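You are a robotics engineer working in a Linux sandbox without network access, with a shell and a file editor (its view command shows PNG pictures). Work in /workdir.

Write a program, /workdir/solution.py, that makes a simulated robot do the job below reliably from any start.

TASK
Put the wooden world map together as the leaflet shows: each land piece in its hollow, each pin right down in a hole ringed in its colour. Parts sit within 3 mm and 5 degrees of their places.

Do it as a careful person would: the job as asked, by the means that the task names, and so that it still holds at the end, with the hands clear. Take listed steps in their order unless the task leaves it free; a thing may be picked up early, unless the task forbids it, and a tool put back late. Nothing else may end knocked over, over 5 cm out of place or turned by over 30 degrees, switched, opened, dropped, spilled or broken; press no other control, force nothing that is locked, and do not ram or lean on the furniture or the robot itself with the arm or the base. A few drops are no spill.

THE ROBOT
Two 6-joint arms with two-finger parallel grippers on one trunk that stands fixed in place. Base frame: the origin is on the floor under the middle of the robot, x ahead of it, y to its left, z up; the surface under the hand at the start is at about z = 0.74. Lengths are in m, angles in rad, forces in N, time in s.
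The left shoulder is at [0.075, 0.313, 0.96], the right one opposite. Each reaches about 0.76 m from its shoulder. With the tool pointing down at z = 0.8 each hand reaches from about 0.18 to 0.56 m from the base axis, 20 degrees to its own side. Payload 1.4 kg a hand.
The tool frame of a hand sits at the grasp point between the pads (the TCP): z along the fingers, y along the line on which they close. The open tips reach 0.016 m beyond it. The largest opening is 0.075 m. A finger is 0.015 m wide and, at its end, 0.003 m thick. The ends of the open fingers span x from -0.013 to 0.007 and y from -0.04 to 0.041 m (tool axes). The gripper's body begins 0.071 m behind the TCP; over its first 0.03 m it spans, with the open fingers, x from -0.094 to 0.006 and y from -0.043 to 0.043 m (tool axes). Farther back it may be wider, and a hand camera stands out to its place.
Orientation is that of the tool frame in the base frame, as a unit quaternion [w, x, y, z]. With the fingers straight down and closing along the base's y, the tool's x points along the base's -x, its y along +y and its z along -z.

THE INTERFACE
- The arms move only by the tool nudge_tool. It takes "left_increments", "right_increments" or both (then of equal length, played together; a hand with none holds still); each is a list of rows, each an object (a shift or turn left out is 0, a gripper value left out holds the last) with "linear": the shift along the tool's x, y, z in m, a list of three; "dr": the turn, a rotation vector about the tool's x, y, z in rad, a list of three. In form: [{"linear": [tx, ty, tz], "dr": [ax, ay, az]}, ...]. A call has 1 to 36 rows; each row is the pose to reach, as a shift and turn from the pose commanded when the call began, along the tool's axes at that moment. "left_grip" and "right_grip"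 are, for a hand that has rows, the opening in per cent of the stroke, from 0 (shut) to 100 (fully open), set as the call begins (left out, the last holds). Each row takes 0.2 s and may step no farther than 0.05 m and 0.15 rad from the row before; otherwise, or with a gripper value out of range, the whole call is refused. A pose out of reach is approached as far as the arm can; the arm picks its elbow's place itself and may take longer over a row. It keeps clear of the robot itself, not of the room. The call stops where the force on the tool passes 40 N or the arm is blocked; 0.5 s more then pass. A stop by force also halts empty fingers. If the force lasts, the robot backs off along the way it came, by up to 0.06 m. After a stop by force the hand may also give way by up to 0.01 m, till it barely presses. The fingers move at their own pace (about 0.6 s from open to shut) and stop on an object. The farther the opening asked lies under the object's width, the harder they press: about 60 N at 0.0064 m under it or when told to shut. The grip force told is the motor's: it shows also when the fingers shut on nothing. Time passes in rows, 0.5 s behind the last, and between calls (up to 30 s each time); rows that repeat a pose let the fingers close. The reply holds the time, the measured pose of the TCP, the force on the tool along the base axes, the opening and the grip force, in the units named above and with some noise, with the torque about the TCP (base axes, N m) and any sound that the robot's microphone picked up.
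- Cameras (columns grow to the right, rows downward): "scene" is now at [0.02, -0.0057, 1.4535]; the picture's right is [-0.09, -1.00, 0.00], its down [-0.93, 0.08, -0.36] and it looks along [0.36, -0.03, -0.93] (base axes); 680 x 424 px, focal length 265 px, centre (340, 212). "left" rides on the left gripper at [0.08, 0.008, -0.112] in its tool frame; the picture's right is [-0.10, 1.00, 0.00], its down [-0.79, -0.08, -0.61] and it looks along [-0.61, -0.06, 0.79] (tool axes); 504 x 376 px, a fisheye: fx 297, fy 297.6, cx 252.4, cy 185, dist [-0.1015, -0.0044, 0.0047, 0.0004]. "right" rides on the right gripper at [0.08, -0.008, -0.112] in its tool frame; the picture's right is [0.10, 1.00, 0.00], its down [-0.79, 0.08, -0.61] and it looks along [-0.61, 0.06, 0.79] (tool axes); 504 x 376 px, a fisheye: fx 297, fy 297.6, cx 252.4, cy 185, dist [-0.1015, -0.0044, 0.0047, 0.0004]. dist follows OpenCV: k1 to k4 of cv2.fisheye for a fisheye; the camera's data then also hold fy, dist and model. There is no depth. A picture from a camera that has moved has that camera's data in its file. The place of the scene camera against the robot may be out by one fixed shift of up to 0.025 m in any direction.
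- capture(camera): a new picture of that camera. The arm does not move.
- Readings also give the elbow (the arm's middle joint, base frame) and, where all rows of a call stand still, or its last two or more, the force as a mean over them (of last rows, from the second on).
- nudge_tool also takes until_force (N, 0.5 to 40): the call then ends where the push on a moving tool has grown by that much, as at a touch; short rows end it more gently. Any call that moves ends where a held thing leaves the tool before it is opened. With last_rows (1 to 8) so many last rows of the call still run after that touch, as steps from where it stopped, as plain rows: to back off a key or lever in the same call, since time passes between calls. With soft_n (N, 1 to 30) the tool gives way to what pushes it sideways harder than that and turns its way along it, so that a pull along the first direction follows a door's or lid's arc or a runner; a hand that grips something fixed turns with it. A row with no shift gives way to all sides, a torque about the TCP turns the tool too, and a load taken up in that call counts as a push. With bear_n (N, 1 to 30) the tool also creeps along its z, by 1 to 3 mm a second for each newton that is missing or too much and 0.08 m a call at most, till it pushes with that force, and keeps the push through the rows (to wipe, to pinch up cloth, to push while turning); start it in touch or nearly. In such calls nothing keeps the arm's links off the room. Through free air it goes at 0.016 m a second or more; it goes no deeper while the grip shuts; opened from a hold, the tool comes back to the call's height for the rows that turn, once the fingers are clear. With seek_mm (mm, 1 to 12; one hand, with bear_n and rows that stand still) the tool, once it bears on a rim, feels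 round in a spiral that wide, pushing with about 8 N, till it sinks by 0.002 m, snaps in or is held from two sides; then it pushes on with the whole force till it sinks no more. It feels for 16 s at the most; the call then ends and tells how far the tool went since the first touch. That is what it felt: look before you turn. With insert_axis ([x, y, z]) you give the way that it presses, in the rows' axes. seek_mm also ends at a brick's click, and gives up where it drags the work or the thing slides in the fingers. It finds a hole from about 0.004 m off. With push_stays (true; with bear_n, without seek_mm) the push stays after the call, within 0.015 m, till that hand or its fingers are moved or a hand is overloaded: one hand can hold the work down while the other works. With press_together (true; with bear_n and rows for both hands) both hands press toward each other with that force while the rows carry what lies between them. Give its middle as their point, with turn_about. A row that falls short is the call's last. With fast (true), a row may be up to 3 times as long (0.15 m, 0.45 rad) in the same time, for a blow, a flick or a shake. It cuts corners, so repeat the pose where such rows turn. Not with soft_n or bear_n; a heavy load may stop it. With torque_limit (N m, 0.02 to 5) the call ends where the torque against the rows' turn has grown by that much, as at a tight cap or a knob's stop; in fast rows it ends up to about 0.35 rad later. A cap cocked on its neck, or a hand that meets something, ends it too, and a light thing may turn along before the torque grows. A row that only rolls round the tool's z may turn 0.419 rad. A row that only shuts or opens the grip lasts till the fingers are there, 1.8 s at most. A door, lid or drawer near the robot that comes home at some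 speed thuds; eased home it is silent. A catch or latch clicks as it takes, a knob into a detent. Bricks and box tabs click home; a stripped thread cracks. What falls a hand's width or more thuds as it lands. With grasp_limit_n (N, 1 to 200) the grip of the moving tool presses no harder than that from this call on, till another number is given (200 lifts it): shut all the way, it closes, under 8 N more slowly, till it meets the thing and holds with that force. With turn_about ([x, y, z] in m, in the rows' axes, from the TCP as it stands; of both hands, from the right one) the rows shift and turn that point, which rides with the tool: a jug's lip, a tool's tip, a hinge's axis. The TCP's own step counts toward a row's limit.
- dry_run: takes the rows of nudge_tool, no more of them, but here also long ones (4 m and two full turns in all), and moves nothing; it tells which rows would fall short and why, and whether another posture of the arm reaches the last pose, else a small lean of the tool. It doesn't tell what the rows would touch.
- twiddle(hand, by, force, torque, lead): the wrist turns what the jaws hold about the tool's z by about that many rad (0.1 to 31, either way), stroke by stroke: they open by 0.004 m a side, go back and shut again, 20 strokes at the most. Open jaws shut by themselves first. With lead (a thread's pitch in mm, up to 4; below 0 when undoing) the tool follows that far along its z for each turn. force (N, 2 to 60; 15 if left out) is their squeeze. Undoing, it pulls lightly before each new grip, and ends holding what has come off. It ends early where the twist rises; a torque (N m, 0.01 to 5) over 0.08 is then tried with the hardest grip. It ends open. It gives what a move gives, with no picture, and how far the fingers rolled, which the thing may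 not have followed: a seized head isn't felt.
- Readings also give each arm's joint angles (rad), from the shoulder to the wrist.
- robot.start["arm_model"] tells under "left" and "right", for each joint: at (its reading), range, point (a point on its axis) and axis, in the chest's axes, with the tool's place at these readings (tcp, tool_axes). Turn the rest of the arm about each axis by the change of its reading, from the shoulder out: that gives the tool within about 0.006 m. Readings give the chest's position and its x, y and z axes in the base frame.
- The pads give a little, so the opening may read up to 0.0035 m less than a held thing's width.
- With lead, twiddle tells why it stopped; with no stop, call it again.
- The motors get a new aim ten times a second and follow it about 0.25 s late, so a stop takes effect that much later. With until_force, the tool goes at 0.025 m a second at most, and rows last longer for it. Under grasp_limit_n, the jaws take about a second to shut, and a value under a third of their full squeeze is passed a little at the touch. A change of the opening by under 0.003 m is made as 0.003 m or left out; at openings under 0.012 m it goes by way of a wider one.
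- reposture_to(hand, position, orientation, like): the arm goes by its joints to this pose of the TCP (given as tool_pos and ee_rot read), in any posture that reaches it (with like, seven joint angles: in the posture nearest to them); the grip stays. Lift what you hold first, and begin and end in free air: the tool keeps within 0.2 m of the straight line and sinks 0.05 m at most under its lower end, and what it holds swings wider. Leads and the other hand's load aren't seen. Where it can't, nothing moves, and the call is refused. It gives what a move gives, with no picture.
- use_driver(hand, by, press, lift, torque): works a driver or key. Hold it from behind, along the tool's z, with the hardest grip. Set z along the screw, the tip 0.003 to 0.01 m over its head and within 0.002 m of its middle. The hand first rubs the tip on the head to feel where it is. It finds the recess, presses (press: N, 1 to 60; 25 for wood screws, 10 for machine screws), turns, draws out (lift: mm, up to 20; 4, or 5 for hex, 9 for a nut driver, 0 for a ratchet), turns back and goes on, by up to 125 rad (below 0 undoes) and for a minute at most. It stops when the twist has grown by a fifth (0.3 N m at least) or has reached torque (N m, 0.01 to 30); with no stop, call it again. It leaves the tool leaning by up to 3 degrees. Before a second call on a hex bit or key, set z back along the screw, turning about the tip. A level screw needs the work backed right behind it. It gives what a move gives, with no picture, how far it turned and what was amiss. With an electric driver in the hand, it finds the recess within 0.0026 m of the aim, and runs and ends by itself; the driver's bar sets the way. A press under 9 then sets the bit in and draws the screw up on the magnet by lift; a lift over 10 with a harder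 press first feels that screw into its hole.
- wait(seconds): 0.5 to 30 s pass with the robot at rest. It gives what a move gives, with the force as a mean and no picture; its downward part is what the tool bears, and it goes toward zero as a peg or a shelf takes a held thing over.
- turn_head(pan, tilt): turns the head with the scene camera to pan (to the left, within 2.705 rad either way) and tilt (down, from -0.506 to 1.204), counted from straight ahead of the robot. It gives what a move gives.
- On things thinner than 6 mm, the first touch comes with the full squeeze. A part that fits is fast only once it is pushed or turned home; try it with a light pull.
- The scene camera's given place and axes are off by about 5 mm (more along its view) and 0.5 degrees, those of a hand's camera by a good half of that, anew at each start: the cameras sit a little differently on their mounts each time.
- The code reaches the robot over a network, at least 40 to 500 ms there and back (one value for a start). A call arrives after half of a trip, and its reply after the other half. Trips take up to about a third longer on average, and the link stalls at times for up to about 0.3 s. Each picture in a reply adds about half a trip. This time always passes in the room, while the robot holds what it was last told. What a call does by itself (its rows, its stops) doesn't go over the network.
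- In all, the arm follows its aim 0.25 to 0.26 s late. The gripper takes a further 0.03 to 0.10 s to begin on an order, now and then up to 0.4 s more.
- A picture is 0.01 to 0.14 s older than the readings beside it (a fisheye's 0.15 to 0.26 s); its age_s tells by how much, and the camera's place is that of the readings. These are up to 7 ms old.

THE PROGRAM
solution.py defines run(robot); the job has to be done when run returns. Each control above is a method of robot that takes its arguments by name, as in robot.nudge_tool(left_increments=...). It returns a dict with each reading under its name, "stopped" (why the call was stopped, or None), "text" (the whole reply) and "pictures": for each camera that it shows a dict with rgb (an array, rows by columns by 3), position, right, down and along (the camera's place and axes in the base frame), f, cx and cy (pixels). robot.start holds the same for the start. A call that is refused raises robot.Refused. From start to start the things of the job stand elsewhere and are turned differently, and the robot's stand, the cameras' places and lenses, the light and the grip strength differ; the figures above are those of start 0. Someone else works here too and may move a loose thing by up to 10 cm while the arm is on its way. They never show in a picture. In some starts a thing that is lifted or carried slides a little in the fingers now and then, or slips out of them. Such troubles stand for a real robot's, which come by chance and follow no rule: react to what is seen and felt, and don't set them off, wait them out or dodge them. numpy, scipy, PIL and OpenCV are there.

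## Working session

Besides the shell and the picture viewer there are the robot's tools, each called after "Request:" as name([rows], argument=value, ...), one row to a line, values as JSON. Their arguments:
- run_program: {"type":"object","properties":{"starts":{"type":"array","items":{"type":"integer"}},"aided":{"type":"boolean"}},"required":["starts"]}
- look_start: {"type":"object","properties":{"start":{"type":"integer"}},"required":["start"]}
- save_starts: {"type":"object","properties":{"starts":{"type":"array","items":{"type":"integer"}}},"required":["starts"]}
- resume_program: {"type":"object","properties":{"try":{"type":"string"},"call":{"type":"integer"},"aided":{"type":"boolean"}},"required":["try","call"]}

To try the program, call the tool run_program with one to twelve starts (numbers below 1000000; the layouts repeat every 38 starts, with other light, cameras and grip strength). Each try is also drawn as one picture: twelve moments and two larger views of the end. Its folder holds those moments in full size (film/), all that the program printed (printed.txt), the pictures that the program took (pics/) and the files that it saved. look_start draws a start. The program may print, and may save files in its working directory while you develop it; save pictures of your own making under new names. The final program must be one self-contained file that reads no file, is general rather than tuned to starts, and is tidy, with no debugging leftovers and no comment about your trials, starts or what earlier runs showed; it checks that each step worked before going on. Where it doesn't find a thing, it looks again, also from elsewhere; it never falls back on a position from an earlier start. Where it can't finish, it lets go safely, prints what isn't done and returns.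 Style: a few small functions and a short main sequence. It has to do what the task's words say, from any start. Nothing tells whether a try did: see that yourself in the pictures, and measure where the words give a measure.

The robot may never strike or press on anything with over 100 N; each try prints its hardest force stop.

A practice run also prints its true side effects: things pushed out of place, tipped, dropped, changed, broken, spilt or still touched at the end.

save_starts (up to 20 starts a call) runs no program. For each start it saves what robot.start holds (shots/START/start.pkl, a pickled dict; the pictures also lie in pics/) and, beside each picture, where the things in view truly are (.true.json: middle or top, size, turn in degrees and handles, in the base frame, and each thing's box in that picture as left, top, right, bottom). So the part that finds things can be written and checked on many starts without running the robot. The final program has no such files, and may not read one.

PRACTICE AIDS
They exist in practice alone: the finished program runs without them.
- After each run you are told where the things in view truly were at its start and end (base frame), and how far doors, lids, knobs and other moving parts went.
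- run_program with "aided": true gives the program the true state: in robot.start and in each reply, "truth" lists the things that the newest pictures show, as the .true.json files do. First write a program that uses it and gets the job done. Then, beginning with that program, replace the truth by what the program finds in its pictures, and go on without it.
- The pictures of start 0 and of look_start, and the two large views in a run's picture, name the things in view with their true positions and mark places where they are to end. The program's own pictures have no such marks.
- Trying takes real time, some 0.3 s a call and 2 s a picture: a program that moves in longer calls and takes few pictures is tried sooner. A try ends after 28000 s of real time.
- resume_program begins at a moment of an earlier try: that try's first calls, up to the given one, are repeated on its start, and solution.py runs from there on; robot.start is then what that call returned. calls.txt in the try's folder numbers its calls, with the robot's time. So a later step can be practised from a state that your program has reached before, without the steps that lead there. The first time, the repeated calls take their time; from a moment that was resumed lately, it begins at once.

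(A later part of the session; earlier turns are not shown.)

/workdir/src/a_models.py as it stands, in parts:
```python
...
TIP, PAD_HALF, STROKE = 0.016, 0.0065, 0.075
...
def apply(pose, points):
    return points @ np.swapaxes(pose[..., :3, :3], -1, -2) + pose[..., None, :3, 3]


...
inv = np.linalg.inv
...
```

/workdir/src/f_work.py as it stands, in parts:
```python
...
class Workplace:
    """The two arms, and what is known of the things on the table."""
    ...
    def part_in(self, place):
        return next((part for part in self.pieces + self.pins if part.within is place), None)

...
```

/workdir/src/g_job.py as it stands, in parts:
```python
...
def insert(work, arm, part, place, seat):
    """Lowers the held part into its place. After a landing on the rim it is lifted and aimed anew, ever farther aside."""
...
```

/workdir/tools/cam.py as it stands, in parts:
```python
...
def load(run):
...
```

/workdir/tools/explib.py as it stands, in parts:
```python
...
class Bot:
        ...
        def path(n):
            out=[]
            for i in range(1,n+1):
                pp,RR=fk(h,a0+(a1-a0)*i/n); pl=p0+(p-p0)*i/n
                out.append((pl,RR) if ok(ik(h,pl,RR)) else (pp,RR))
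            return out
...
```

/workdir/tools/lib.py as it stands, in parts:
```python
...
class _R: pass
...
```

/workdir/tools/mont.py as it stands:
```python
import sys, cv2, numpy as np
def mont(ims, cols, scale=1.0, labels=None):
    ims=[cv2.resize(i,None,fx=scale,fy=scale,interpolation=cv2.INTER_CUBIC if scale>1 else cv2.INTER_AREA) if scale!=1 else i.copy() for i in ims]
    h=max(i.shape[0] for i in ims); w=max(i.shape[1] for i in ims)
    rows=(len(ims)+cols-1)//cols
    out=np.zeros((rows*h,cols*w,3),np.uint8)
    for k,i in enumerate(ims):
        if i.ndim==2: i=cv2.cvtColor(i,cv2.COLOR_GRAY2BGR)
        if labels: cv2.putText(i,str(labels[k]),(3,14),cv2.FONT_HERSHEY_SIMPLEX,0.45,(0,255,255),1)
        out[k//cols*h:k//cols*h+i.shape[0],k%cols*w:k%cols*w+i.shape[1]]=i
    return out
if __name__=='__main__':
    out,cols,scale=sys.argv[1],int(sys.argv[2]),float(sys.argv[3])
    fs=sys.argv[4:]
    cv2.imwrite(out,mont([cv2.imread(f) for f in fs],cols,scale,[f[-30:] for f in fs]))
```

```bash
cd /workdir && sed -n 140,190p runs/018_start22/printed.txt | cut -c1-200; echo ......; sed -n 415,530p runs/018_start22/printed.txt | cut -c1-200
```

```text
   [155 p63 t358]   refresh board 1.00 [ 0.38  0.81 -0.47 -2.66 -1.5  -3.79] 
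   [155 p63 t358] INSERT Australia [-0.22  0.38  8.6 ] [14.7   1.51 -0.78] [0.7 0.7 0.6] T[0.25, -0.187] [0.763, 0.778] t1
   [157 p64 t361]   refresh Australia 0.98 [ 1.36  0.15  1.35  7.71 -2.6  -9.42] 
   [157 p64 t361]   refresh board 1.00 [-0.37 -0.77 -0.05  0.55  1.5   3.06] 
   [157 p64 t361] INSERT Australia [ 0.44 -2.01  3.35] [ 14.93  -4.47 -10.31] [-1.4  0.5 14.1] T[0.25, -0.188] [0.757, 0.771] t1
   [159 p65 t366]   refresh Australia 0.98 [-0.31  0.05 -0.07 -0.38  5.21  0.84] 
   [159 p65 t366]   refresh board 1.00 [-0.25 -0.15 -0.09 -2.03  1.51  1.13] 
   [159 p65 t366] INSERT Australia [1.67 0.32 4.84] [12.4  -2.44  3.65] [-3.9  0.1 15.7] T[0.252, -0.186] [0.758, 0.773] t1
   [161 p66 t370]   refresh Australia 0.99 [-0.22  0.01 -0.2   3.46  5.75 -2.37] 
   [161 p66 t370]   refresh board 1.00 [-0.36 -0.28 -0.13  1.34 -0.23  0.61] 
   [161 p66 t370] INSERT Australia [ 0.13 -0.66  2.86] [ 9.28 -2.22  0.79] [-3.1 -0.3 14. ] T[0.25, -0.187] [0.757, 0.771] t0
   [163 p67 t374]   refresh Australia 0.99 [ -0.54   0.4    1.75  -2.4   52.83 -30.92] 
   [163 p67 t374]   refresh board 1.00 [ 0.    0.16  0.16 -1.13  1.3  -1.41] 
   [163 p67 t374] INSERT Australia [0.87 0.21 5.16] [  7.26  39.67 -25.63] [-3.1  0.  12.5] T[0.251, -0.186] [0.757, 0.774] t4
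   [165 p68 t379]   refresh Australia 0.97 [-0.54 -0.1  -0.1  -8.54 15.47 -8.34] 
   [165 p68 t379]   refresh board 0.98 [ 0.09  0.35 -0.08  4.1  -2.32 -0.33] 
   [165 p68 t379] INSERT Australia [-1.4   1.61  5.01] [-5.1  14.16 14.53] [-1.5  1.5 15.9] T[0.249, -0.184] [0.758, 0.774] t2
   [167 p69 t383]   refresh Australia 0.98 [-0.43  0.03  0.51 -2.8  30.82  1.15] 
   [167 p69 t383]   refresh board 1.00 [ 0.42  0.09  0.23 -1.56 -0.07  0.44] 
   [167 p69 t383] INSERT Australia [0.23 1.06 4.67] [ 0.33 31.37 12.59] [-3.   0.8 13.6] T[0.25, -0.185] [0.758, 0.774] t3
   [169 p70 t388]   refresh Australia 0.99 [-0.56 -0.12 -0.6  -4.97 11.46 -0.99] 
   [169 p70 t388]   refresh board 1.00 [ 0.16  0.07 -0.07  0.02  0.19  0.33] 
   [169 p70 t388] INSERT Australia [-0.55 -0.15  3.4 ] [1.63 6.93 1.53] [-1.6  1.1 14.3] T[0.249, -0.187] [0.758, 0.773] t1
   [171 p71 t392]   refresh Australia 0.99 [0.29 0.06 0.48 5.28 0.88 0.11] 
   [171 p71 t392]   refresh board 1.00 [-0.4  -0.14  0.18  0.21  1.55  1.37] 
   [171 p71 t392] INSERT Australia [-0.6  -1.51  3.77] [ 7.44 -4.88  3.08] [-2.4  0.8 11.8] T[0.249, -0.188] [0.758, 0.772] t0
   [173 p72 t396]   refresh Australia 0.97 [-0.14  0.04 -0.27  9.57 -1.9  -4.14] 
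   [173 p72 t396]   refresh board 1.00 [ 0.05  0.1   0.1   0.26  0.15 -0.85] 
   [173 p72 t396] INSERT Australia [1.72 1.47 4.45] [18.31 -5.31 -5.77] [-2.2  1.4 12.8] T[0.252, -0.185] [0.759, 0.773] t0
   [175 p73 t400]   refresh Australia 1.00 [ -0.28  -0.07   0.59 -16.56  33.63  -2.23] 
   [175 p73 t400]   refresh board 1.00 [ 0.01 -0.1  -0.19 -0.37  0.09 -0.35] 
   [175 p73 t400] INSERT Australia [-1.1  -0.18  4.3 ] [-12.38  27.16   0.2 ] [-2.5 -0.2 11.9] T[0.249, -0.187] [0.757, 0.774] t2
   [177 p74 t405]   refresh Australia 1.00 [-0.24  0.09 -0.34  8.1   0.78  2.42] 
   [177 p74 t405]   refresh board 1.00 [-0.18 -0.17  0.09  1.09 -0.56  1.03] 
   [177 p74 t405] INSERT Australia [ 0.38 -0.48  3.45] [10.76 -1.14  8.14] [-1.   1.2 11.8] T[0.25, -0.187] [0.758, 0.772] t1
   [179 p75 t409]   refresh Australia 1.00 [-0.05 -0.02 -0.   -1.79  3.78 -5.22] 
   [179 p75 t409]   refresh board 1.00 [-0.04 -0.04 -0.13  0.58 -1.53 -0.2 ] 
   [179 p75 t409] INSERT Australia [0.49 0.38 3.39] [ 6.45  1.41 -5.47] [-2.4  1.6 12.2] T[0.25, -0.187] [0.758, 0.772] t0
   [181 p76 t414]   refresh Australia 0.99 [-0.24 -0.16  0.11 -8.97 12.4   1.87] 
   [181 p76 t414]   refresh board 1.00 [-0.26 -0.14  0.52 -2.89  2.06  1.08] 
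   [181 p76 t414] INSERT Australia [-1.12 -0.99  3.86] [-5.17  2.93  3.4 ] [-1.3 -0.1 12.2] T[0.249, -0.188] [0.758, 0.773] t1
   [183 p77 t418]   refresh Australia 1.00 [-0.17  0.16 -0.19 10.47  4.15 -1.87] 
   [183 p77 t418]   refresh board 1.00 [ 0.2   0.11 -0.34  2.71 -1.75 -0.9 ] 
   [183 p77 t418] INSERT Australia [0.64 0.34 3.12] [12.02  3.93 -3.97] [-1.8  0.6 14. ] T[0.251, -0.187] [0.758, 0.772] t1
   [183 p77 t418] SETBACK the Australia doesn't go into the hollow
   [191 p78 t442]   candidate Australia level 0.740 score 0.66 share 0.99 gap -3.1 [ 356.86 -461.17  736.95]
   [191 p78 t442]   candidate Australia level 0.740 score 0.51 share 0.99 gap -3.3 [ 356.91 -461.25  736.75]
   [191 p78 t442]   candidate Australia level 0.740 score 0.45 share 1.00 gap -3.3 [ 356.92 -461.13  736.85]
   [191 p78 t442]   candidate Australia level 0.761 score 0.65 share 1.00 gap -3.3 [ 356.99 -461.12  737.03]
   [191 p78 t442]   candidate Australia level 0.761 score 0.49 share 1.00 gap -3.6 [ 357.07 -460.9   737.06]
   [191 p78 t442]   candidate Australia level 0.761 score 0.47 share 0.51 gap -1.3 [ 354.36 -463.59  742.16]
......
   [357 p139 t764] at [-0.16 -0.16 -0.55 -1.93  2.65  3.69] [-0.3  0.   0.1]
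   [358 p139 t765] width 30.0 16.7
   [361 p140 t771]   refresh yellow pin 0.80 [-0.96 -0.99 -1.44 -1.66  0.95 -0.02] 
   [367 p141 t784]   candidate yellow pin level 0.740 score 0.69 share 0.99 gap -4.2 [306.85 241.32 741.65]
   [367 p141 t784]   candidate yellow pin level 0.740 score 0.67 share 0.99 gap -4.3 [295.21 227.6  741.52]
   [367 p141 t784]   candidate yellow pin level 0.740 score 0.58 share 0.99 gap -4.0 [295.02 227.68 741.85]
   [367 p141 t784]   candidate yellow pin level 0.740 score 0.55 share 0.99 gap -5.0 [307.23 241.17 740.85]
   [367 p141 t784]   candidate yellow pin level 0.740 score 0.53 share 0.72 gap -0.6 [304.96 242.06 745.32]
   [367 p141 t784]   candidate yellow pin level 0.740 score 0.53 share 0.94 gap -4.5 [295.23 227.4  741.4 ]
   [367 p141 t784]   candidate yellow pin level 0.761 score 0.55 share 0.99 gap -3.1 [306.44 241.39 742.75]
   [367 p141 t784]   candidate yellow pin level 0.761 score 0.54 share 0.99 gap -3.5 [294.83 227.71 742.39]
   [367 p141 t784]   candidate yellow pin level 0.761 score 0.48 share 0.99 gap -4.2 [295.19 227.58 741.61]
   [367 p141 t784]   candidate yellow pin level 0.761 score 0.47 share 0.99 gap -5.1 [307.27 241.17 740.77]
   [367 p141 t784]   candidate yellow pin level 0.761 score 0.44 share 0.99 gap -2.4 [294.37 227.84 743.44]
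   [367 p141 t784]   streaks [ 4.16 34.87]
   [367 p141 t784] plan yellow pin left to hole in Africa [ 0.27 -0.06] cost 1.94 hold 14 lean 0.70
   [369 p142 t790]   refresh yellow pin 1.00 [-2.18  1.77 -2.25  2.41 -2.62  0.  ] 
   [371 p142 t794] felt 1.2
   [373 p143 t797]   refresh yellow pin 1.00 [-0.   -0.61 -0.63 -5.87 -0.43  0.  ] 
   [374 p143 t800] at [ 0.03 -0.36 -1.19 -0.84 -6.19  2.33] [ 0.   0.6 -0.1]
   [376 p143 t802] at [ 0.27 -0.07 -0.91 -0.82 -6.21  2.34] [ 0.2 -0.2  0.7]
   [377 p143 t804] width 12.0 10.3
   [380 p144 t813]   refresh yellow pin 1.00 [-0.   -0.37  0.2   0.55 -0.08  0.  ] 
   [380 p144 t813]   refresh board 0.73 [-1.33  0.3  -0.37  3.72 -1.86  7.47] 
   [380 p144 t813]   refresh Africa 1.00 [ 0.08  0.18 -0.12 -3.03  0.71  1.95] 
   [382 p145 t816]   refresh yellow pin 0.96 [-0.   -0.08 -0.1  -0.02 -0.01 -0.  ] 
   [382 p145 t816]   refresh board 0.58 [-0.37 -0.03  0.23 -1.43  0.61  2.51] 
   [382 p145 t816]   refresh Africa 0.93 [-0.12 -0.03  0.04  1.12 -0.67 -2.89] 
   [382 p145 t816] INSERT yellow pin [-0.88 -2.13 16.37] [ 0.32 -2.55 -5.19] [-0.9  0.9  1.7] T[0.268, -0.067] [0.772, 0.803] t3
   [384 p146 t820]   refresh yellow pin 0.78 [ 0.06  0.88  0.08 -0.83 -0.32 -0.  ] 
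   [384 p146 t820]   refresh board 0.53 [-1.05 -0.02 -0.77 -2.8   3.63 -0.73] UNSEEN
   [384 p146 t820] SETBACK the hole in Africa is no longer where it was
   [392 p147 t846]   candidate yellow pin level 0.740 score 0.65 share 1.00 gap 5.6 [397.9  398.76 751.43]
   [392 p147 t846]   candidate yellow pin level 0.740 score 0.64 share 1.00 gap 5.6 [391.16 415.45 751.51]
   [392 p147 t846]   candidate yellow pin level 0.740 score 0.53 share 1.00 gap 5.2 [398.14 398.87 751.01]
   [392 p147 t846]   candidate yellow pin level 0.740 score 0.51 share 1.00 gap 6.2 [390.81 415.34 752.1 ]
   [392 p147 t846]   candidate yellow pin level 0.740 score 0.50 share 1.00 gap 5.0 [391.51 415.57 750.83]
   [392 p147 t846]   candidate yellow pin level 0.740 score 0.49 share 1.00 gap 6.2 [397.61 398.62 752.02]
   [392 p147 t846]   candidate yellow pin level 0.761 score 0.52 share 1.00 gap 16.7 [394.   397.17 762.51]
   [392 p147 t846]   candidate yellow pin level 0.761 score 0.51 share 1.00 gap 16.7 [387.18 413.81 762.59]
   [392 p147 t846]   candidate yellow pin level 0.761 score 0.47 share 1.00 gap 17.6 [386.82 413.69 763.43]
   [392 p147 t846]   candidate yellow pin level 0.761 score 0.46 share 1.00 gap 18.0 [393.47 396.94 763.82]
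   [392 p147 t846]   candidate yellow pin level 0.761 score 0.43 share 1.00 gap 16.1 [394.27 397.29 761.93]
   [392 p147 t846]   candidate yellow pin level 0.761 score 0.41 share 1.00 gap 15.9 [387.57 413.96 761.78]
   [392 p147 t846]   streaks [5.27 0.54]
   [392 p147 t846] plan yellow pin left to hole in Africa [ 0.27 -0.06] cost 2.46 hold 14 lean 0.70
   [394 p148 t852]   refresh yellow pin 1.00 [ -4.33  -2.7   -0.73 -22.26  -2.88  -0.  ] 
   [396 p148 t856] felt -0.1
   [398 p149 t860]   refresh yellow pin 1.00 [-0.    0.22 -0.96 21.63 -0.3  -0.  ] 
   [399 p149 t862] at [ 0.9  -1.87 -1.98 -0.05 -4.65  2.65] [-0.6  0.  -0.1]
   [403 p149 t867] at [-0.3   1.04  1.14  0.07  1.3  -0.67] [-0.1 -1.1 -0.8]
   [404 p149 t869] width 12.0 10.3
   [408 p150 t881]   refresh yellow pin 0.80 [ 0.06  0.57  0.52 -0.54  0.03 -0.  ] 
   [408 p150 t881]   refresh board 0.72 [ 0.07 -0.3   0.09  1.57 -0.45  0.98] 
   [408 p150 t881]   refresh Africa 1.00 [ 0.09  0.09 -0.03 -0.77 -0.68  1.12] 
   [410 p151 t883]   refresh yellow pin 0.85 [-0.02 -0.1  -0.25  0.63  0.31  0.  ] 
   [410 p151 t883]   refresh board 0.62 [-0.01 -0.11 -0.31 -3.48  1.45 -3.7 ] 
   [410 p151 t883]   refresh Africa 0.92 [ 0.19  0.25 -0.08  0.6   0.36  0.32] 
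   [410 p151 t883] INSERT yellow pin [-0.66 -0.61 16.14] [-0.94 -3.22  1.04] [-0.1 -0.4 -0.2] T[0.269, -0.066] [0.772, 0.802] t2
   [412 p152 t887]   refresh yellow pin 0.69 [-0.    0.48 -0.51 -0.18  0.19 -0.  ] 
   [412 p152 t887]   refresh board 0.49 [-1.22 -0.03 -0.41  0.15  2.81  3.55] UNSEEN
   [412 p152 t887] SETBACK the hole in Africa is no longer where it was
   [420 p153 t914]   candidate yellow pin level 0.740 score 0.72 share 1.00 gap 4.2 [387.45 426.27 750.09]
   [420 p153 t914]   candidate yellow pin level 0.740 score 0.70 share 1.00 gap 4.0 [376.13 440.22 749.87]
   [420 p153 t914]   candidate yellow pin level 0.740 score 0.59 share 1.00 gap 4.7 [375.79 439.98 750.53]
   [420 p153 t914]   candidate yellow pin level 0.740 score 0.56 share 1.00 gap 3.8 [387.64 426.47 749.64]
   [420 p153 t914]   candidate yellow pin level 0.740 score 0.55 share 1.00 gap 4.9 [387.18 425.98 750.79]
   [420 p153 t914]   candidate yellow pin level 0.740 score 0.55 share 1.00 gap 3.4 [376.34 440.42 749.27]
   [420 p153 t914]   candidate yellow pin level 0.761 score 0.57 share 1.00 gap 16.0 [384.16 423.07 761.85]
   [420 p153 t914]   candidate yellow pin level 0.761 score 0.56 share 1.00 gap 16.1 [372.63 436.88 761.92]
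   [420 p153 t914]   candidate yellow pin level 0.761 score 0.51 share 1.00 gap 14.7 [373.08 437.29 760.51]
   [420 p153 t914]   candidate yellow pin level 0.761 score 0.47 share 1.00 gap 14.7 [384.56 423.44 760.57]
   [420 p153 t914]   candidate yellow pin level 0.761 score 0.46 share 1.00 gap 17.2 [383.81 422.7  763.03]
   [420 p153 t914]   candidate yellow pin level 0.761 score 0.44 share 1.00 gap 16.5 [372.46 436.74 762.35]
   [420 p153 t914]   streaks [7.72 1.01]
   [420 p153 t914] plan yellow pin left to hole in Africa [ 0.27 -0.06] cost 2.90 hold 14 lean 0.70
   [422 p154 t920]   refresh yellow pin 0.99 [ -3.45  -2.56  -0.62 -25.93  -2.58  -0.01] 
   [424 p154 t925] felt 0.7
   [426 p155 t928]   refresh yellow pin 1.00 [-0.    0.19 -0.42 -4.96 -0.39  0.  ] 
   [427 p155 t930] at [ 0.46 -1.3  -0.95  3.15 -6.99  0.86] [-1.2 -1.7  0.9]
   [428 p155 t932] at [-0.23  0.39 -0.35 -1.37 -4.37 -2.55] [-0.1 -0.9  0.5]
   [429 p155 t934] width 12.0 10.3
   [433 p156 t945]   refresh yellow pin 0.89 [-0.02 -0.25 -0.2   0.33 -0.17 -0.  ] 
   [433 p156 t945]   refresh board 0.72 [-0.41  0.11 -0.09  0.89 -3.62 -7.71] 
   [433 p156 t945]   refresh Africa 1.00 [-0.21 -0.22  0.03  0.53  1.52  9.88] 
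   [435 p157 t948]   refresh yellow pin 0.93 [-0.01 -0.02 -0.2   0.02 -0.06  0.  ] 
   [435 p157 t948]   refresh board 0.54 [-0.59  0.53  0.13 -1.2   4.62 11.14] UNSEEN
   [435 p157 t948] SETBACK the hole in Africa is no longer where it was
   [443 p158 t973]   candidate yellow pin level 0.740 score 0.64 share 1.00 gap -1.8 [388.3  440.23 744.1 ]
   [443 p158 t973]   candidate yellow pin level 0.740 score 0.63 share 1.00 gap -1.4 [393.26 422.85 744.41]
   [443 p158 t973]   candidate yellow pin level 0.740 score 0.52 share 1.00 gap -1.2 [388.1  440.08 744.68]
   [443 p158 t973]   candidate yellow pin level 0.740 score 0.50 share 1.00 gap -1.6 [393.37 422.91 744.28]
   [443 p158 t973]   candidate yellow pin level 0.740 score 0.49 share 1.00 gap -1.2 [393.14 422.79 744.68]
   [443 p158 t973]   candidate yellow pin level 0.740 score 0.49 share 1.00 gap -2.4 [388.61 440.41 743.47]
   [443 p158 t973]   candidate yellow pin level 0.761 score 0.50 share 1.00 gap 1.1 [387.5  439.54 746.95]
   [443 p158 t973]   candidate yellow pin level 0.761 score 0.49 share 1.00 gap 1.8 [392.2  422.04 747.63]
   [443 p158 t973]   candidate yellow pin level 0.761 score 0.44 share 1.00 gap 2.1 [387.12 439.26 747.95]
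   [443 p158 t973]   candidate yellow pin level 0.761 score 0.42 share 1.00 gap 0.6 [392.67 422.37 746.48]
   [443 p158 t973]   candidate yellow pin level 0.761 score 0.42 share 1.00 gap 1.8 [392.11 422.02 747.66]
   [443 p158 t973]   candidate yellow pin level 0.761 score 0.41 share 1.00 gap -0.4 [387.95 439.9  745.47]
   [443 p158 t973]   streaks [ 2.15 35.16]
   [443 p158 t973] plan yellow pin left to hole in Africa [ 0.27 -0.06] cost 3.36 hold 14 lean 0.70
   [445 p159 t979]   refresh yellow pin 1.00 [ -3.46   0.84  -1.07 -12.68  -2.02   0.  ] 
   [447 p159 t984] felt 0.6
   [449 p160 t987]   refresh yellow pin 1.00 [-0.   -0.59 -1.83 -1.25 -0.31  0.  ] 
   [450 p160 t989] at [ 0.04 -0.77 -0.46 -0.65 -1.71  4.38] [-0.5  0.8  0.3]
   [451 p160 t990] at [ 0.46 -0.12 -0.94 -4.23 -0.58  1.43] [0.2 0.1 0.3]
   [452 p160 t992] width 12.0 9.1
   [456 p161 t1004]   refresh yellow pin 1.00 [ 0.02 -0.14  0.58  0.12  0.02  0.  ] 
   [456 p161 t1004]   refresh board 0.77 [-0.21  0.55  0.04  1.84 -0.19  1.12] 
   [456 p161 t1004]   refresh Africa 0.99 [-0.11 -0.09  0.04 -0.46  0.48  1.84] 
   [457] STOPPED stopped in row 4 (left hand): the held thing left the tool; the commanded pose is now the measured one
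   [457 p161 t1006] SETBACK the left arm stopped: stopped in row 4 (left hand): the held thing left the tool; the commanded pose is now the measured one
   [463 p162 t1025]   candidate yellow pin level 0.740 score 0.88 share 0.88 gap -15.7 [303.04 -97.28 748.06]
   [463 p162 t1025]   candidate yellow pin level 0.740 score 0.87 share 0.88 gap -15.3 [284.9  -95.71 748.54]
   [463 p162 t1025]   candidate yellow pin level 0.740 score 0.74 share 0.89 gap -15.4 [284.96 -95.58 748.37]
```

```bash
cd /workdir && cat tools/t_res.py tools/view.py; python tools/view.py 018_start22 3 1 63 66 77 144 145 146
```

```text
import sys; sys.path.insert(0,'/workdir/tools')
from lib import *
from mont import mont
ims=[];names=[]
for a in sys.argv[1:]:
    r,cs=a.split(':')
    for call,w,v,T,arm in moments(r,set(map(int,cs.split(',')))):
        p=w.part_in(arm) or min([p for p in w.pieces if p.pose is not None],key=lambda p:norm(p.pose[:3,3]-arm.tool[:3,3]))
        w.refresh(v,p,[.002]*3+[.03]*3); w.refresh(v,w.board)
        sc=2; im=draw(v,[],sc=sc)
        for t,col in ((w.board,(0,255,0)),(p,(0,0,255))):
            rows=t.edges(apply(inv(t.pose),v.pose[None,:3,3])[0],foot=False); P=v.project(apply(t.pose,rows[:,:3])); D=v.project(apply(t.pose,rows[:,:3]+1e-5*rows[:,3:6]))-P
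            N=-outward(D); N/=norm(N)[:,None]; o,s=v.find_edges(P,N,rows[:,6:],3); b=v.sample(v.hidden_by([p] if t is not p and p.within is arm else []),P[None])[0]
            for q,n,oo,ss,bb in zip(P,N,o,s,b):
                if ss>.025 and not bb: cv2.line(im,tuple(int(c) for c in (q+.5)*sc),tuple(int(c) for c in (q+.5+n*oo*12)*sc),col,1)
        ims.append(im[:540][::-1,::-1]); names.append(r[-3:]+' %d'%call)
cv2.imwrite('/workdir/v/m.png',mont(ims,2,1,names))
import sys,cv2,glob
sys.path.insert(0,'/workdir/tools')
from mont import mont
# view.py run cols scale idx...
run=glob.glob(f'/workdir/runs/{sys.argv[1]}*')[0]; cols=int(sys.argv[2]); sc=float(sys.argv[3])
fs=sorted(glob.glob(run+'/pics/*.png'),key=lambda f:(int(f.split('/')[-1].split('_')[0]),f))
sel=[]
for a in sys.argv[4:]:
    if ':' in a: sel+=fs[slice(*[int(x) if x else None for x in a.split(':')])]
    else: sel.append(fs[int(a)])
ims=[cv2.imread(f) for f in sel]
ims=[i if 'scene' in f else i[::-1,::-1] for i,f in zip(ims,sel)]
ims=[(255*(i/255.)**0.8).astype('uint8') for i in ims]
cv2.imwrite('/workdir/v/m.png',mont(ims,cols,sc,[str(fs.index(f))+' '+f.split('/')[-1] for f in sel]))
print(len(fs))
173
```

View /workdir/v/m.png

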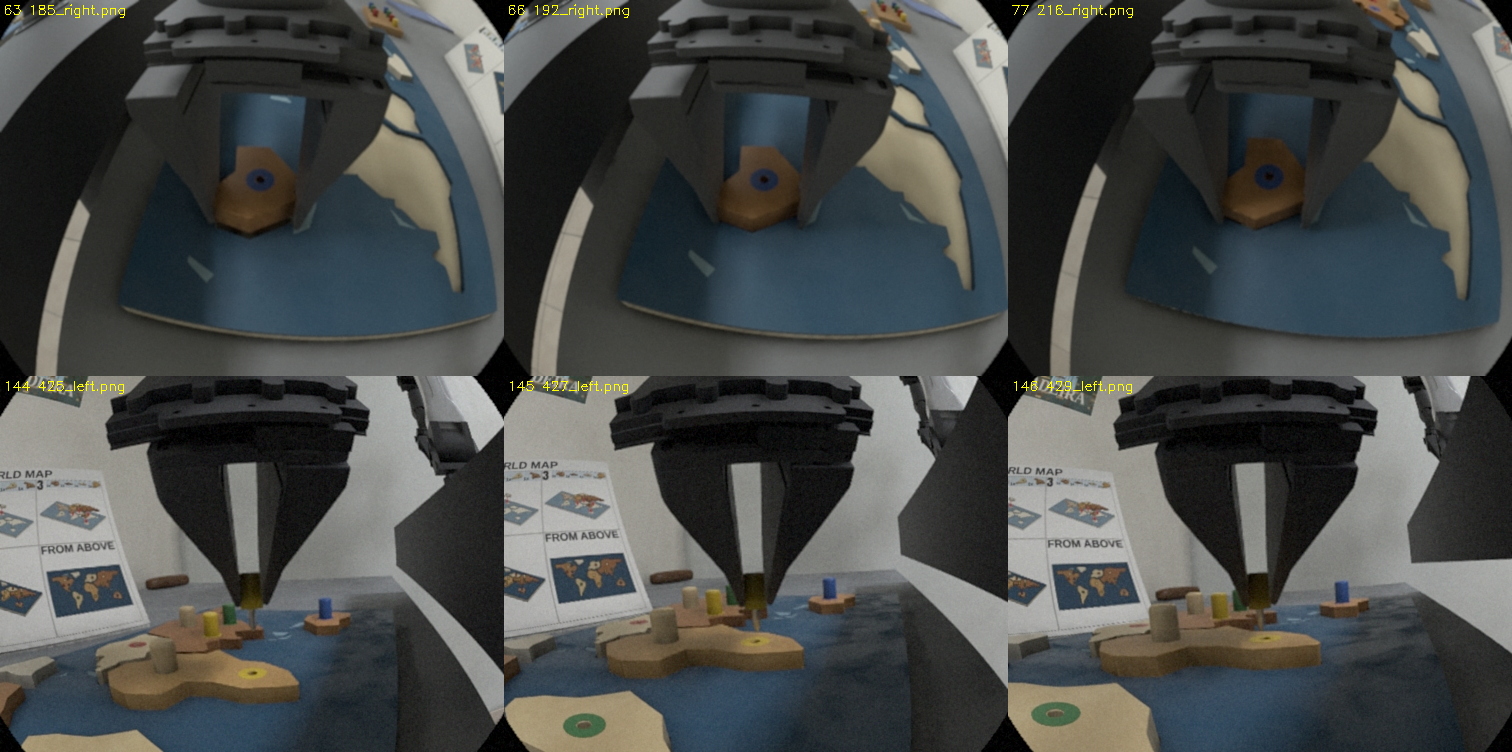

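```bash
cd /workdir && sed -n 120,140p runs/018_start22/printed.txt | cut -c1-200; echo ...; sed -n 190,215p runs/018_start22/printed.txt | cut -c1-200; python - <<'E'
import pickle
start,log=pickle.load(open('/workdir/runs/018_start22/log.pkl','rb'))
for i in (152,154,156,158,160,162,168,176,178,182,205,207,209,211,213):
    e=log[i]
    if e[0]=='capture':
        print(i+1,[ (t['name'],t['centre'],t['yaw'],t['tilt']) for t in e[2].get('truth',[]) if 'austr' in t['name'] or 'board' in t['name']])
E
```

```text
   [132 p56 t308] INSERT North America [-0.27 -0.34  0.14] [ 0.74  6.63 -2.68] [-0.8  1.3  2.6] T[0.356, 0.097] [0.754, 0.786] t0
   [136 p57 t315]   refresh board 0.98 [-0.16 -0.64  0.71  1.25  2.32 -2.01] 
   [136 p57 t315]   refresh North America 0.99 [-0.03 -0.27  0.41  0.7   9.31 -2.36] 
   [136 p57 t315] CHECK North America [-0.29  0.03  0.34] [ 0.7   9.31 -2.36] top 1.1 T[0.356, 0.097] [0.754, 0.786] t0
   [136 p57 t315]   refresh board 0.99 [-0.06  0.03  0.02 -0.72 -0.26 -0.14] 
   [136 p57 t315]   refresh North America 1.00 [ 0.18  0.03 -0.2  -0.49 -7.09 -1.61] 
   [136 p57 t315] BRING Australia hollow cpu 24
   [140 p58 t330]   candidate Australia level 0.740 score 0.59 share 1.00 gap -4.3 [ 583.91 -344.38  735.76]
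   [140 p58 t330]   candidate Australia level 0.740 score 0.50 share 0.68 gap -4.8 [ 584.45 -344.48  735.24]
   [140 p58 t330]   candidate Australia level 0.740 score 0.48 share 1.00 gap -4.3 [ 583.86 -344.41  735.78]
   [140 p58 t330] plan Australia right to hollow [ 0.25 -0.18] cost 1.10 hold 256 lean 0.01
   [142 p59 t335]   refresh Australia 0.99 [-2.57  1.75 -4.93 -5.14 -0.09 -0.49] 
   [144 p59 t339] at [ 1.09  0.46  1.29 -4.27 -1.14  0.94] [-0.7 -0.4  0. ]
   [145 p60 t339]   refresh Australia 0.99 [ -0.17  -0.19   0.22  -2.03 -10.78   0.55] 
   [148 p60 t343] at [-0.22 -1.    0.35 -1.18  1.48 -1.23] [-0.3 -0.9 -0.2]
   [149 p60 t345] width 42.8 40.7
   [150 p61 t345]   refresh Australia 0.93 [ -1.08  -2.2   -0.5  -10.1    6.39 181.14] 
   [153 p62 t355]   refresh Australia 0.77 [  0.3   -0.3    0.79 -15.26  -4.78  -2.53] 
   [153 p62 t355]   refresh board 0.99 [ 2.03  2.67  0.36 -0.89 -2.98  3.08] 
   [155 p63 t358]   refresh Australia 0.85 [ 0.6   0.3   0.58 17.34 -3.34 -1.57] 
   [155 p63 t358]   refresh board 1.00 [ 0.38  0.81 -0.47 -2.66 -1.5  -3.79] 
...
   [191 p78 t442]   candidate Australia level 0.761 score 0.47 share 0.51 gap -1.3 [ 354.36 -463.59  742.16]
   [191 p78 t442] plan Australia right to hollow [ 0.26 -0.19] cost 0.46 hold 48 lean 0.01
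   [193 p79 t445]   refresh Australia 0.93 [-1.27  0.59 -2.52 -0.45 -7.91 -6.15] 
   [194 p79 t447] at [-0.92 -1.49 -1.52 -2.71  1.   -2.21] [-2.5  0.9  0.2]
   [195 p80 t447]   refresh Australia 0.99 [ -0.97   0.5   -0.82  -6.25 -12.95  -0.38] 
   [197 p80 t451] at [-0.53 -0.28  0.07 -2.59 -1.83 -2.44] [-0.6  0.1  0.6]
   [198 p80 t452] width 46.9 45.6
   [199 p81 t452]   refresh Australia 1.00 [ 0.43 -0.08 -0.28  3.12 -1.06 -5.77] 
   [202 p82 t460]   refresh Australia 1.00 [-0.56 -0.27  0.93  8.71 10.05  1.14] 
   [202 p82 t460]   refresh board 0.98 [-1.24 -1.99 -0.38 -5.34  1.36  5.11] 
   [204 p83 t463]   refresh Australia 1.00 [ 0.04 -0.01  0.01 -4.64 -1.09  0.99] 
   [204 p83 t463]   refresh board 0.98 [ 0.12  0.16 -0.18 -1.91 -0.93 -1.04] 
   [204 p83 t463] INSERT Australia [ 1.18 -0.13  8.31] [0.95 1.13 2.49] [0.3 0.2 0.5] T[0.251, -0.188] [0.763, 0.777] t1
   [206 p84 t467]   refresh Australia 1.00 [ 0.02 -0.2   0.13 -7.41 -2.59 -1.61] 
   [206 p84 t467]   refresh board 0.97 [ 0.64  0.59 -0.84 -0.21 -0.88 -0.68] 
   [206 p84 t467] INSERT Australia [-0.07  1.2   0.13] [-3.68  4.94 -2.87] [-0.6 -1.7  8.7] T[0.25, -0.187] [0.754, 0.769] t1
   [210 p85 t473]   refresh board 0.95 [-0.04 -0.45  0.96  3.43 -0.1  -1.25] 
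   [210 p85 t473]   refresh Australia 1.00 [-1.21 -0.4   0.61  0.69  9.41  3.47] 
   [210 p85 t473] CHECK Australia [-0.35  1.22  0.6 ] [0.69 9.41 3.47] top 0.9 T[0.25, -0.187] [0.754, 0.768] t0
   [210 p85 t473]   refresh board 0.99 [ 0.04 -0.1   0.14 -0.69  0.95  1.06] 
   [210 p85 t473]   refresh Australia 1.00 [ 0.12  0.08 -0.48 -0.29 -9.3  -1.3 ] 
   [210 p85 t473] BRING Europe hollow cpu 26
   [212 p86 t479]   candidate Europe level 0.740 score 0.80 share 0.98 gap -2.4 [ 495.65 -543.77  737.73]
   [212 p86 t479]   candidate Europe level 0.740 score 0.45 share 0.51 gap -10.6 [ 498.45 -546.66  729.51]
   [212 p86 t479] plan Europe right to hollow [ 0.37 -0.06] cost 0.56 hold 128 lean 0.01
   [214 p87 t483]   refresh Europe 0.94 [ 0.6  -0.71 -3.24  4.12  5.82 -1.17] 
153 [('map board', [0.311, -0.039, 0.749], -92.0, 0), ('australia piece', [0.244, -0.186, 0.788], -93.0, 0)]
155 [('map board', [0.311, -0.039, 0.749], -92.0, 0), ('australia piece', [0.25, -0.187, 0.771], -93.0, 1)]
157 [('map board', [0.311, -0.039, 0.749], -92.0, 0), ('australia piece', [0.25, -0.188, 0.764], -93.0, 1)]
159 [('map board', [0.311, -0.039, 0.749], -92.0, 0), ('australia piece', [0.252, -0.186, 0.766], -92.0, 1)]
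161 [('map board', [0.311, -0.039, 0.749], -92.0, 0), ('australia piece', [0.25, -0.187, 0.764], -92.0, 0)]
163 [('map board', [0.311, -0.039, 0.749], -92.0, 0), ('australia piece', [0.251, -0.186, 0.766], -94.0, 4)]
169 [('map board', [0.312, -0.039, 0.749], -92.0, 0), ('australia piece', [0.249, -0.187, 0.765], -92.0, 1)]
177 [('map board', [0.312, -0.039, 0.749], -92.0, 0), ('australia piece', [0.25, -0.187, 0.765], -92.0, 1)]
179 [('map board', [0.312, -0.039, 0.749], -92.0, 0), ('australia piece', [0.25, -0.187, 0.765], -92.0, 0)]
183 [('map board', [0.312, -0.039, 0.749], -92.0, 0), ('australia piece', [0.251, -0.187, 0.765], -92.0, 1)]
206 [('map board', [0.312, -0.039, 0.749], -92.0, 0), ('australia piece', [0.25, -0.187, 0.762], -92.0, 1)]
210 [('map board', [0.312, -0.039, 0.749], -92.0, 0), ('australia piece', [0.25, -0.187, 0.761], -92.0, 0)]
212 [('map board', [0.312, -0.039, 0.749], -92.0, 0), ('australia piece', [0.25, -0.187, 0.761], -92.0, 0)]
214 [('map board', [0.312, -0.039, 0.749], -92.0, 0), ('australia piece', [0.25, -0.187, 0.761], -92.0, 0)]
```

```bash
cd /workdir && python tools/t_res.py 018_start22:153,155,161,183
```

```text
      refresh Australia 0.77 [  0.36  -0.28   0.85 -16.    -5.47  -1.42] 
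      refresh board 0.99 [ 2.03  2.67  0.36 -0.89 -2.98  3.08] 
      refresh Australia 0.86 [ 0.73  0.36  0.72 21.9  -3.89 -2.46] 
      refresh board 1.00 [ 0.38  0.81 -0.47 -2.66 -1.5  -3.79] 
      refresh Australia 0.99 [-0.18  0.01 -0.16  3.16  5.49 -2.41] 
      refresh board 1.00 [-0.36 -0.28 -0.13  1.34 -0.23  0.61] 
      refresh Australia 1.00 [-0.25  0.16 -0.29 10.45  5.64 -1.63] 
      refresh board 1.00 [ 0.2   0.11 -0.34  2.71 -1.75 -0.9 ] 
```

View /workdir/v/m.png

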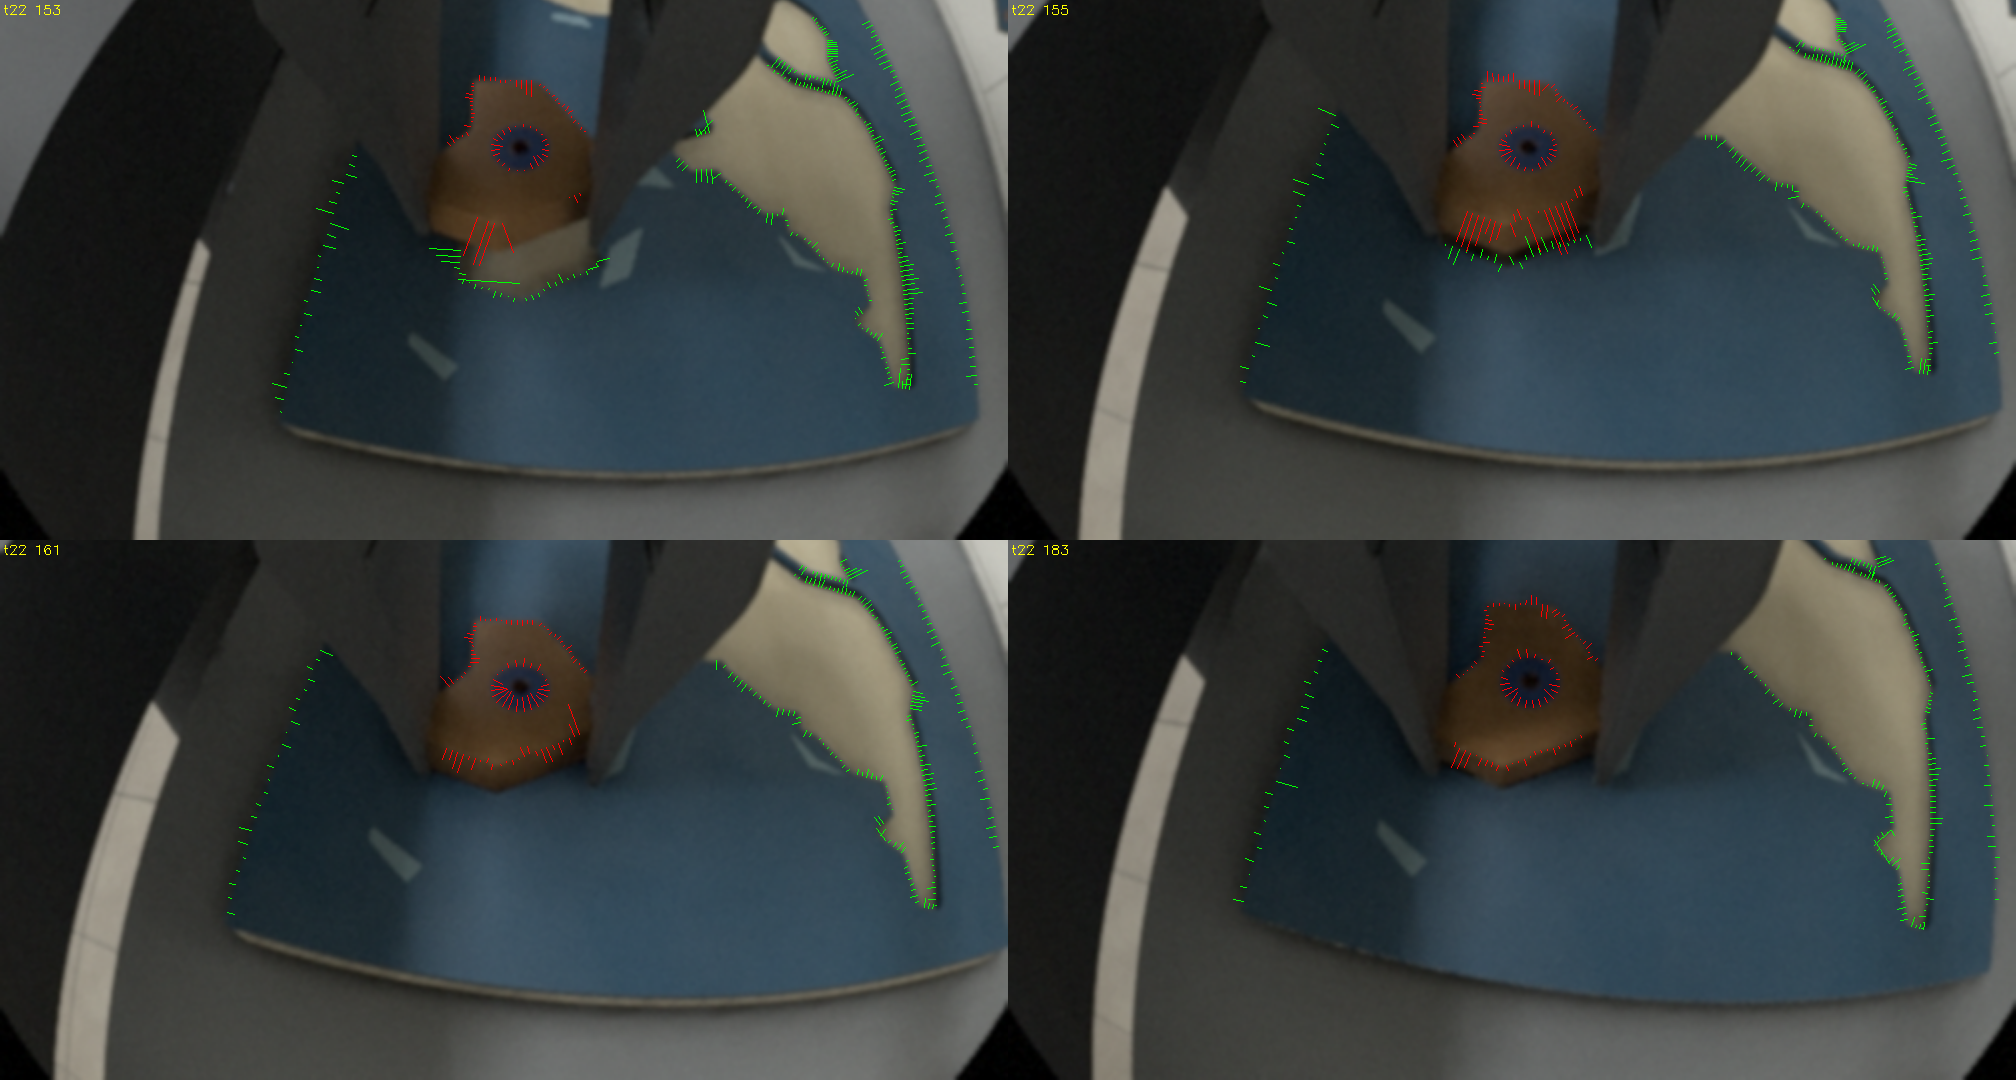

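```bash
cd /workdir && cat > tools/t_bite.py <<'E'
import sys; sys.path.insert(0,'/workdir/tools')
from lib import *
import os
for d in sorted(sum([glob.glob('/workdir/runs/%s*'%a) for a in sys.argv[1:]],[])):
    run=os.path.basename(d); out=[]; last=None
    start,log=pickle.load(open(d+'/log.pkl','rb')); states=pickle.load(open(d+'/states.pkl','rb'))
    r=_R() if 0 else type('R',(),{})(); r.start=start; w=Workplace(r)
    things,places=[w.board,w.holder,w.leaflet,*w.pieces,*w.pins],[*(p.hollow for p in w.pieces),*w.holes,*w.holder.holes,*w.arms,None]
    for c in sorted(states):
        st=states[c]
        for t,(o,k) in zip(things,st['things']): t.offset,t.within=o,places[k]
        for a,dd in zip(w.arms,st['arms']): vars(a).update(dd)
        for a in w.arms:
            p=w.part_in(a)
            if p in w.pieces:
                tips=np.array([[x,s*a.opening/2,z] for x,z in ((0.007,TIP),(-PAD_HALF,TIP-.001)) for s in (1,-1)])
                b=(p.thick-apply(inv(p.offset),tips)[:,2].min())*1000
                if last is not p: out.append('| '+p.name[:3])
                out.append('%.1f'%b); last=p
    print(run,' '.join(out)); os.system('grep mount %s/printed.txt'%d)
E
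python tools/t_bite.py 018
```

```text
   [20 p11 t49] mount left 1.0 [ 0.33 -3.57  3.44  2.4  -1.67 -0.98]
   [39 p19 t94] mount right 1.0 [ 0.35  0.31 -2.33  1.42 -1.   -0.39]
   [21 p11 t56] mount left 1.0 [ 3.52 -0.1  -4.58  1.3  -5.45  0.93]
   [39 p19 t106] mount right 1.0 [-3.09 -2.12  2.19  4.66 -2.77 -0.88]
   [21 p11 t49] mount left 1.0 [-1.22 -0.76  0.54 -1.2  -3.41  2.87]
   [39 p19 t93] mount right 1.0 [ 1.24 -2.09 -1.89  4.24 -3.22 -1.16]
   [21 p11 t46] mount left 1.0 [-1.25 -1.18  5.24  3.66  0.27 -3.27]
   [40 p19 t92] mount right 1.0 [-0.43 -3.25 -1.41  3.78 -2.32 -0.11]
   [21 p11 t50] mount left 1.0 [-0.39 -0.37 -1.25  1.33  0.05  0.38]
   [39 p19 t94] mount right 1.0 [-0.98 -0.19  3.48  3.27 -5.19 -1.58]
   [20 p11 t52] mount left 1.0 [ 1.94  2.89 -3.67  1.52 -0.83  0.31]
   [39 p19 t104] mount right 1.0 [ 5.19 -2.18 -0.61 -0.97 -0.9   2.67]
018_start20 | Gre 7.0 7.5 7.6 7.5 7.6 | Sou 7.2 8.2 8.2 8.2 | Nor -4.8 -4.8 -4.7 -4.6 -4.5 | Aus 8.3 8.1 8.0 8.0 8.2 8.3 8.4 8.6 | Eur 6.6 6.4 7.1 7.1 | Afr -5.0 -4.7 -4.6 -4.6 | Asi -5.6 -5.4 -5.3
018_start22 | Gre 7.0 7.8 8.2 | Sou 7.4 6.7 7.0 | Nor -4.6 -4.4 -4.2 -4.2 | Aus 8.8 9.9 10.3 11.8 11.6 11.4 12.0 11.4 11.6 10.9 11.4 11.4 11.3 11.2 11.1 10.9 7.2 8.3 8.3 | Eur 8.4 9.4 9.8 9.7 9.5 | Afr -5.5 -5.4 -5.3 -5.1 | Asi -4.9 -4.8 -4.9
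018_start26 | Gre 6.7 7.4 7.2 6.8 4.2 4.1 6.0 7.8 1.8 2.0 4.6 5.0 4.8 5.5 5.1 4.9 6.6 6.9 3.1 6.4 7.8 8.2 8.7 9.0 9.3 11.0 11.2 12.4 12.6 13.1 13.3 13.9 14.1 15.1
018_start34 | Gre 8.2 7.3 6.8 6.9 6.8 | Sou 7.6 7.7 7.6 7.7 | Nor -4.5 -4.7 -4.6 | Aus 6.7 6.9 6.9 | Eur 7.8 8.1 8.2 8.3 | Afr -4.8 -4.7 -4.6 | Asi -4.6 -4.5 -4.4
018_start7 | Gre 7.2 6.9 7.6 7.5 | Sou 8.1 8.7 8.9 | Nor -6.1 -6.2 -5.9 -5.9 -5.8 | Aus 7.7 8.6 8.9 9.8 9.2 10.7 10.1 | Eur 6.4 6.5 6.9 7.5 | Afr -5.1 -4.9 -4.6 | Asi -3.1 -3.0 -2.9
018_start9 | Gre 6.2 5.2 6.4 | Sou 8.2 8.9 8.7 | Nor -5.0 -4.9 -4.8 | Aus 7.0 7.3 7.1 | Eur 8.5 8.7 9.0 9.0 9.2 | Afr -3.7 -3.5 -3.4 -3.2 | Asi -4.6 -4.6 -4.4
```

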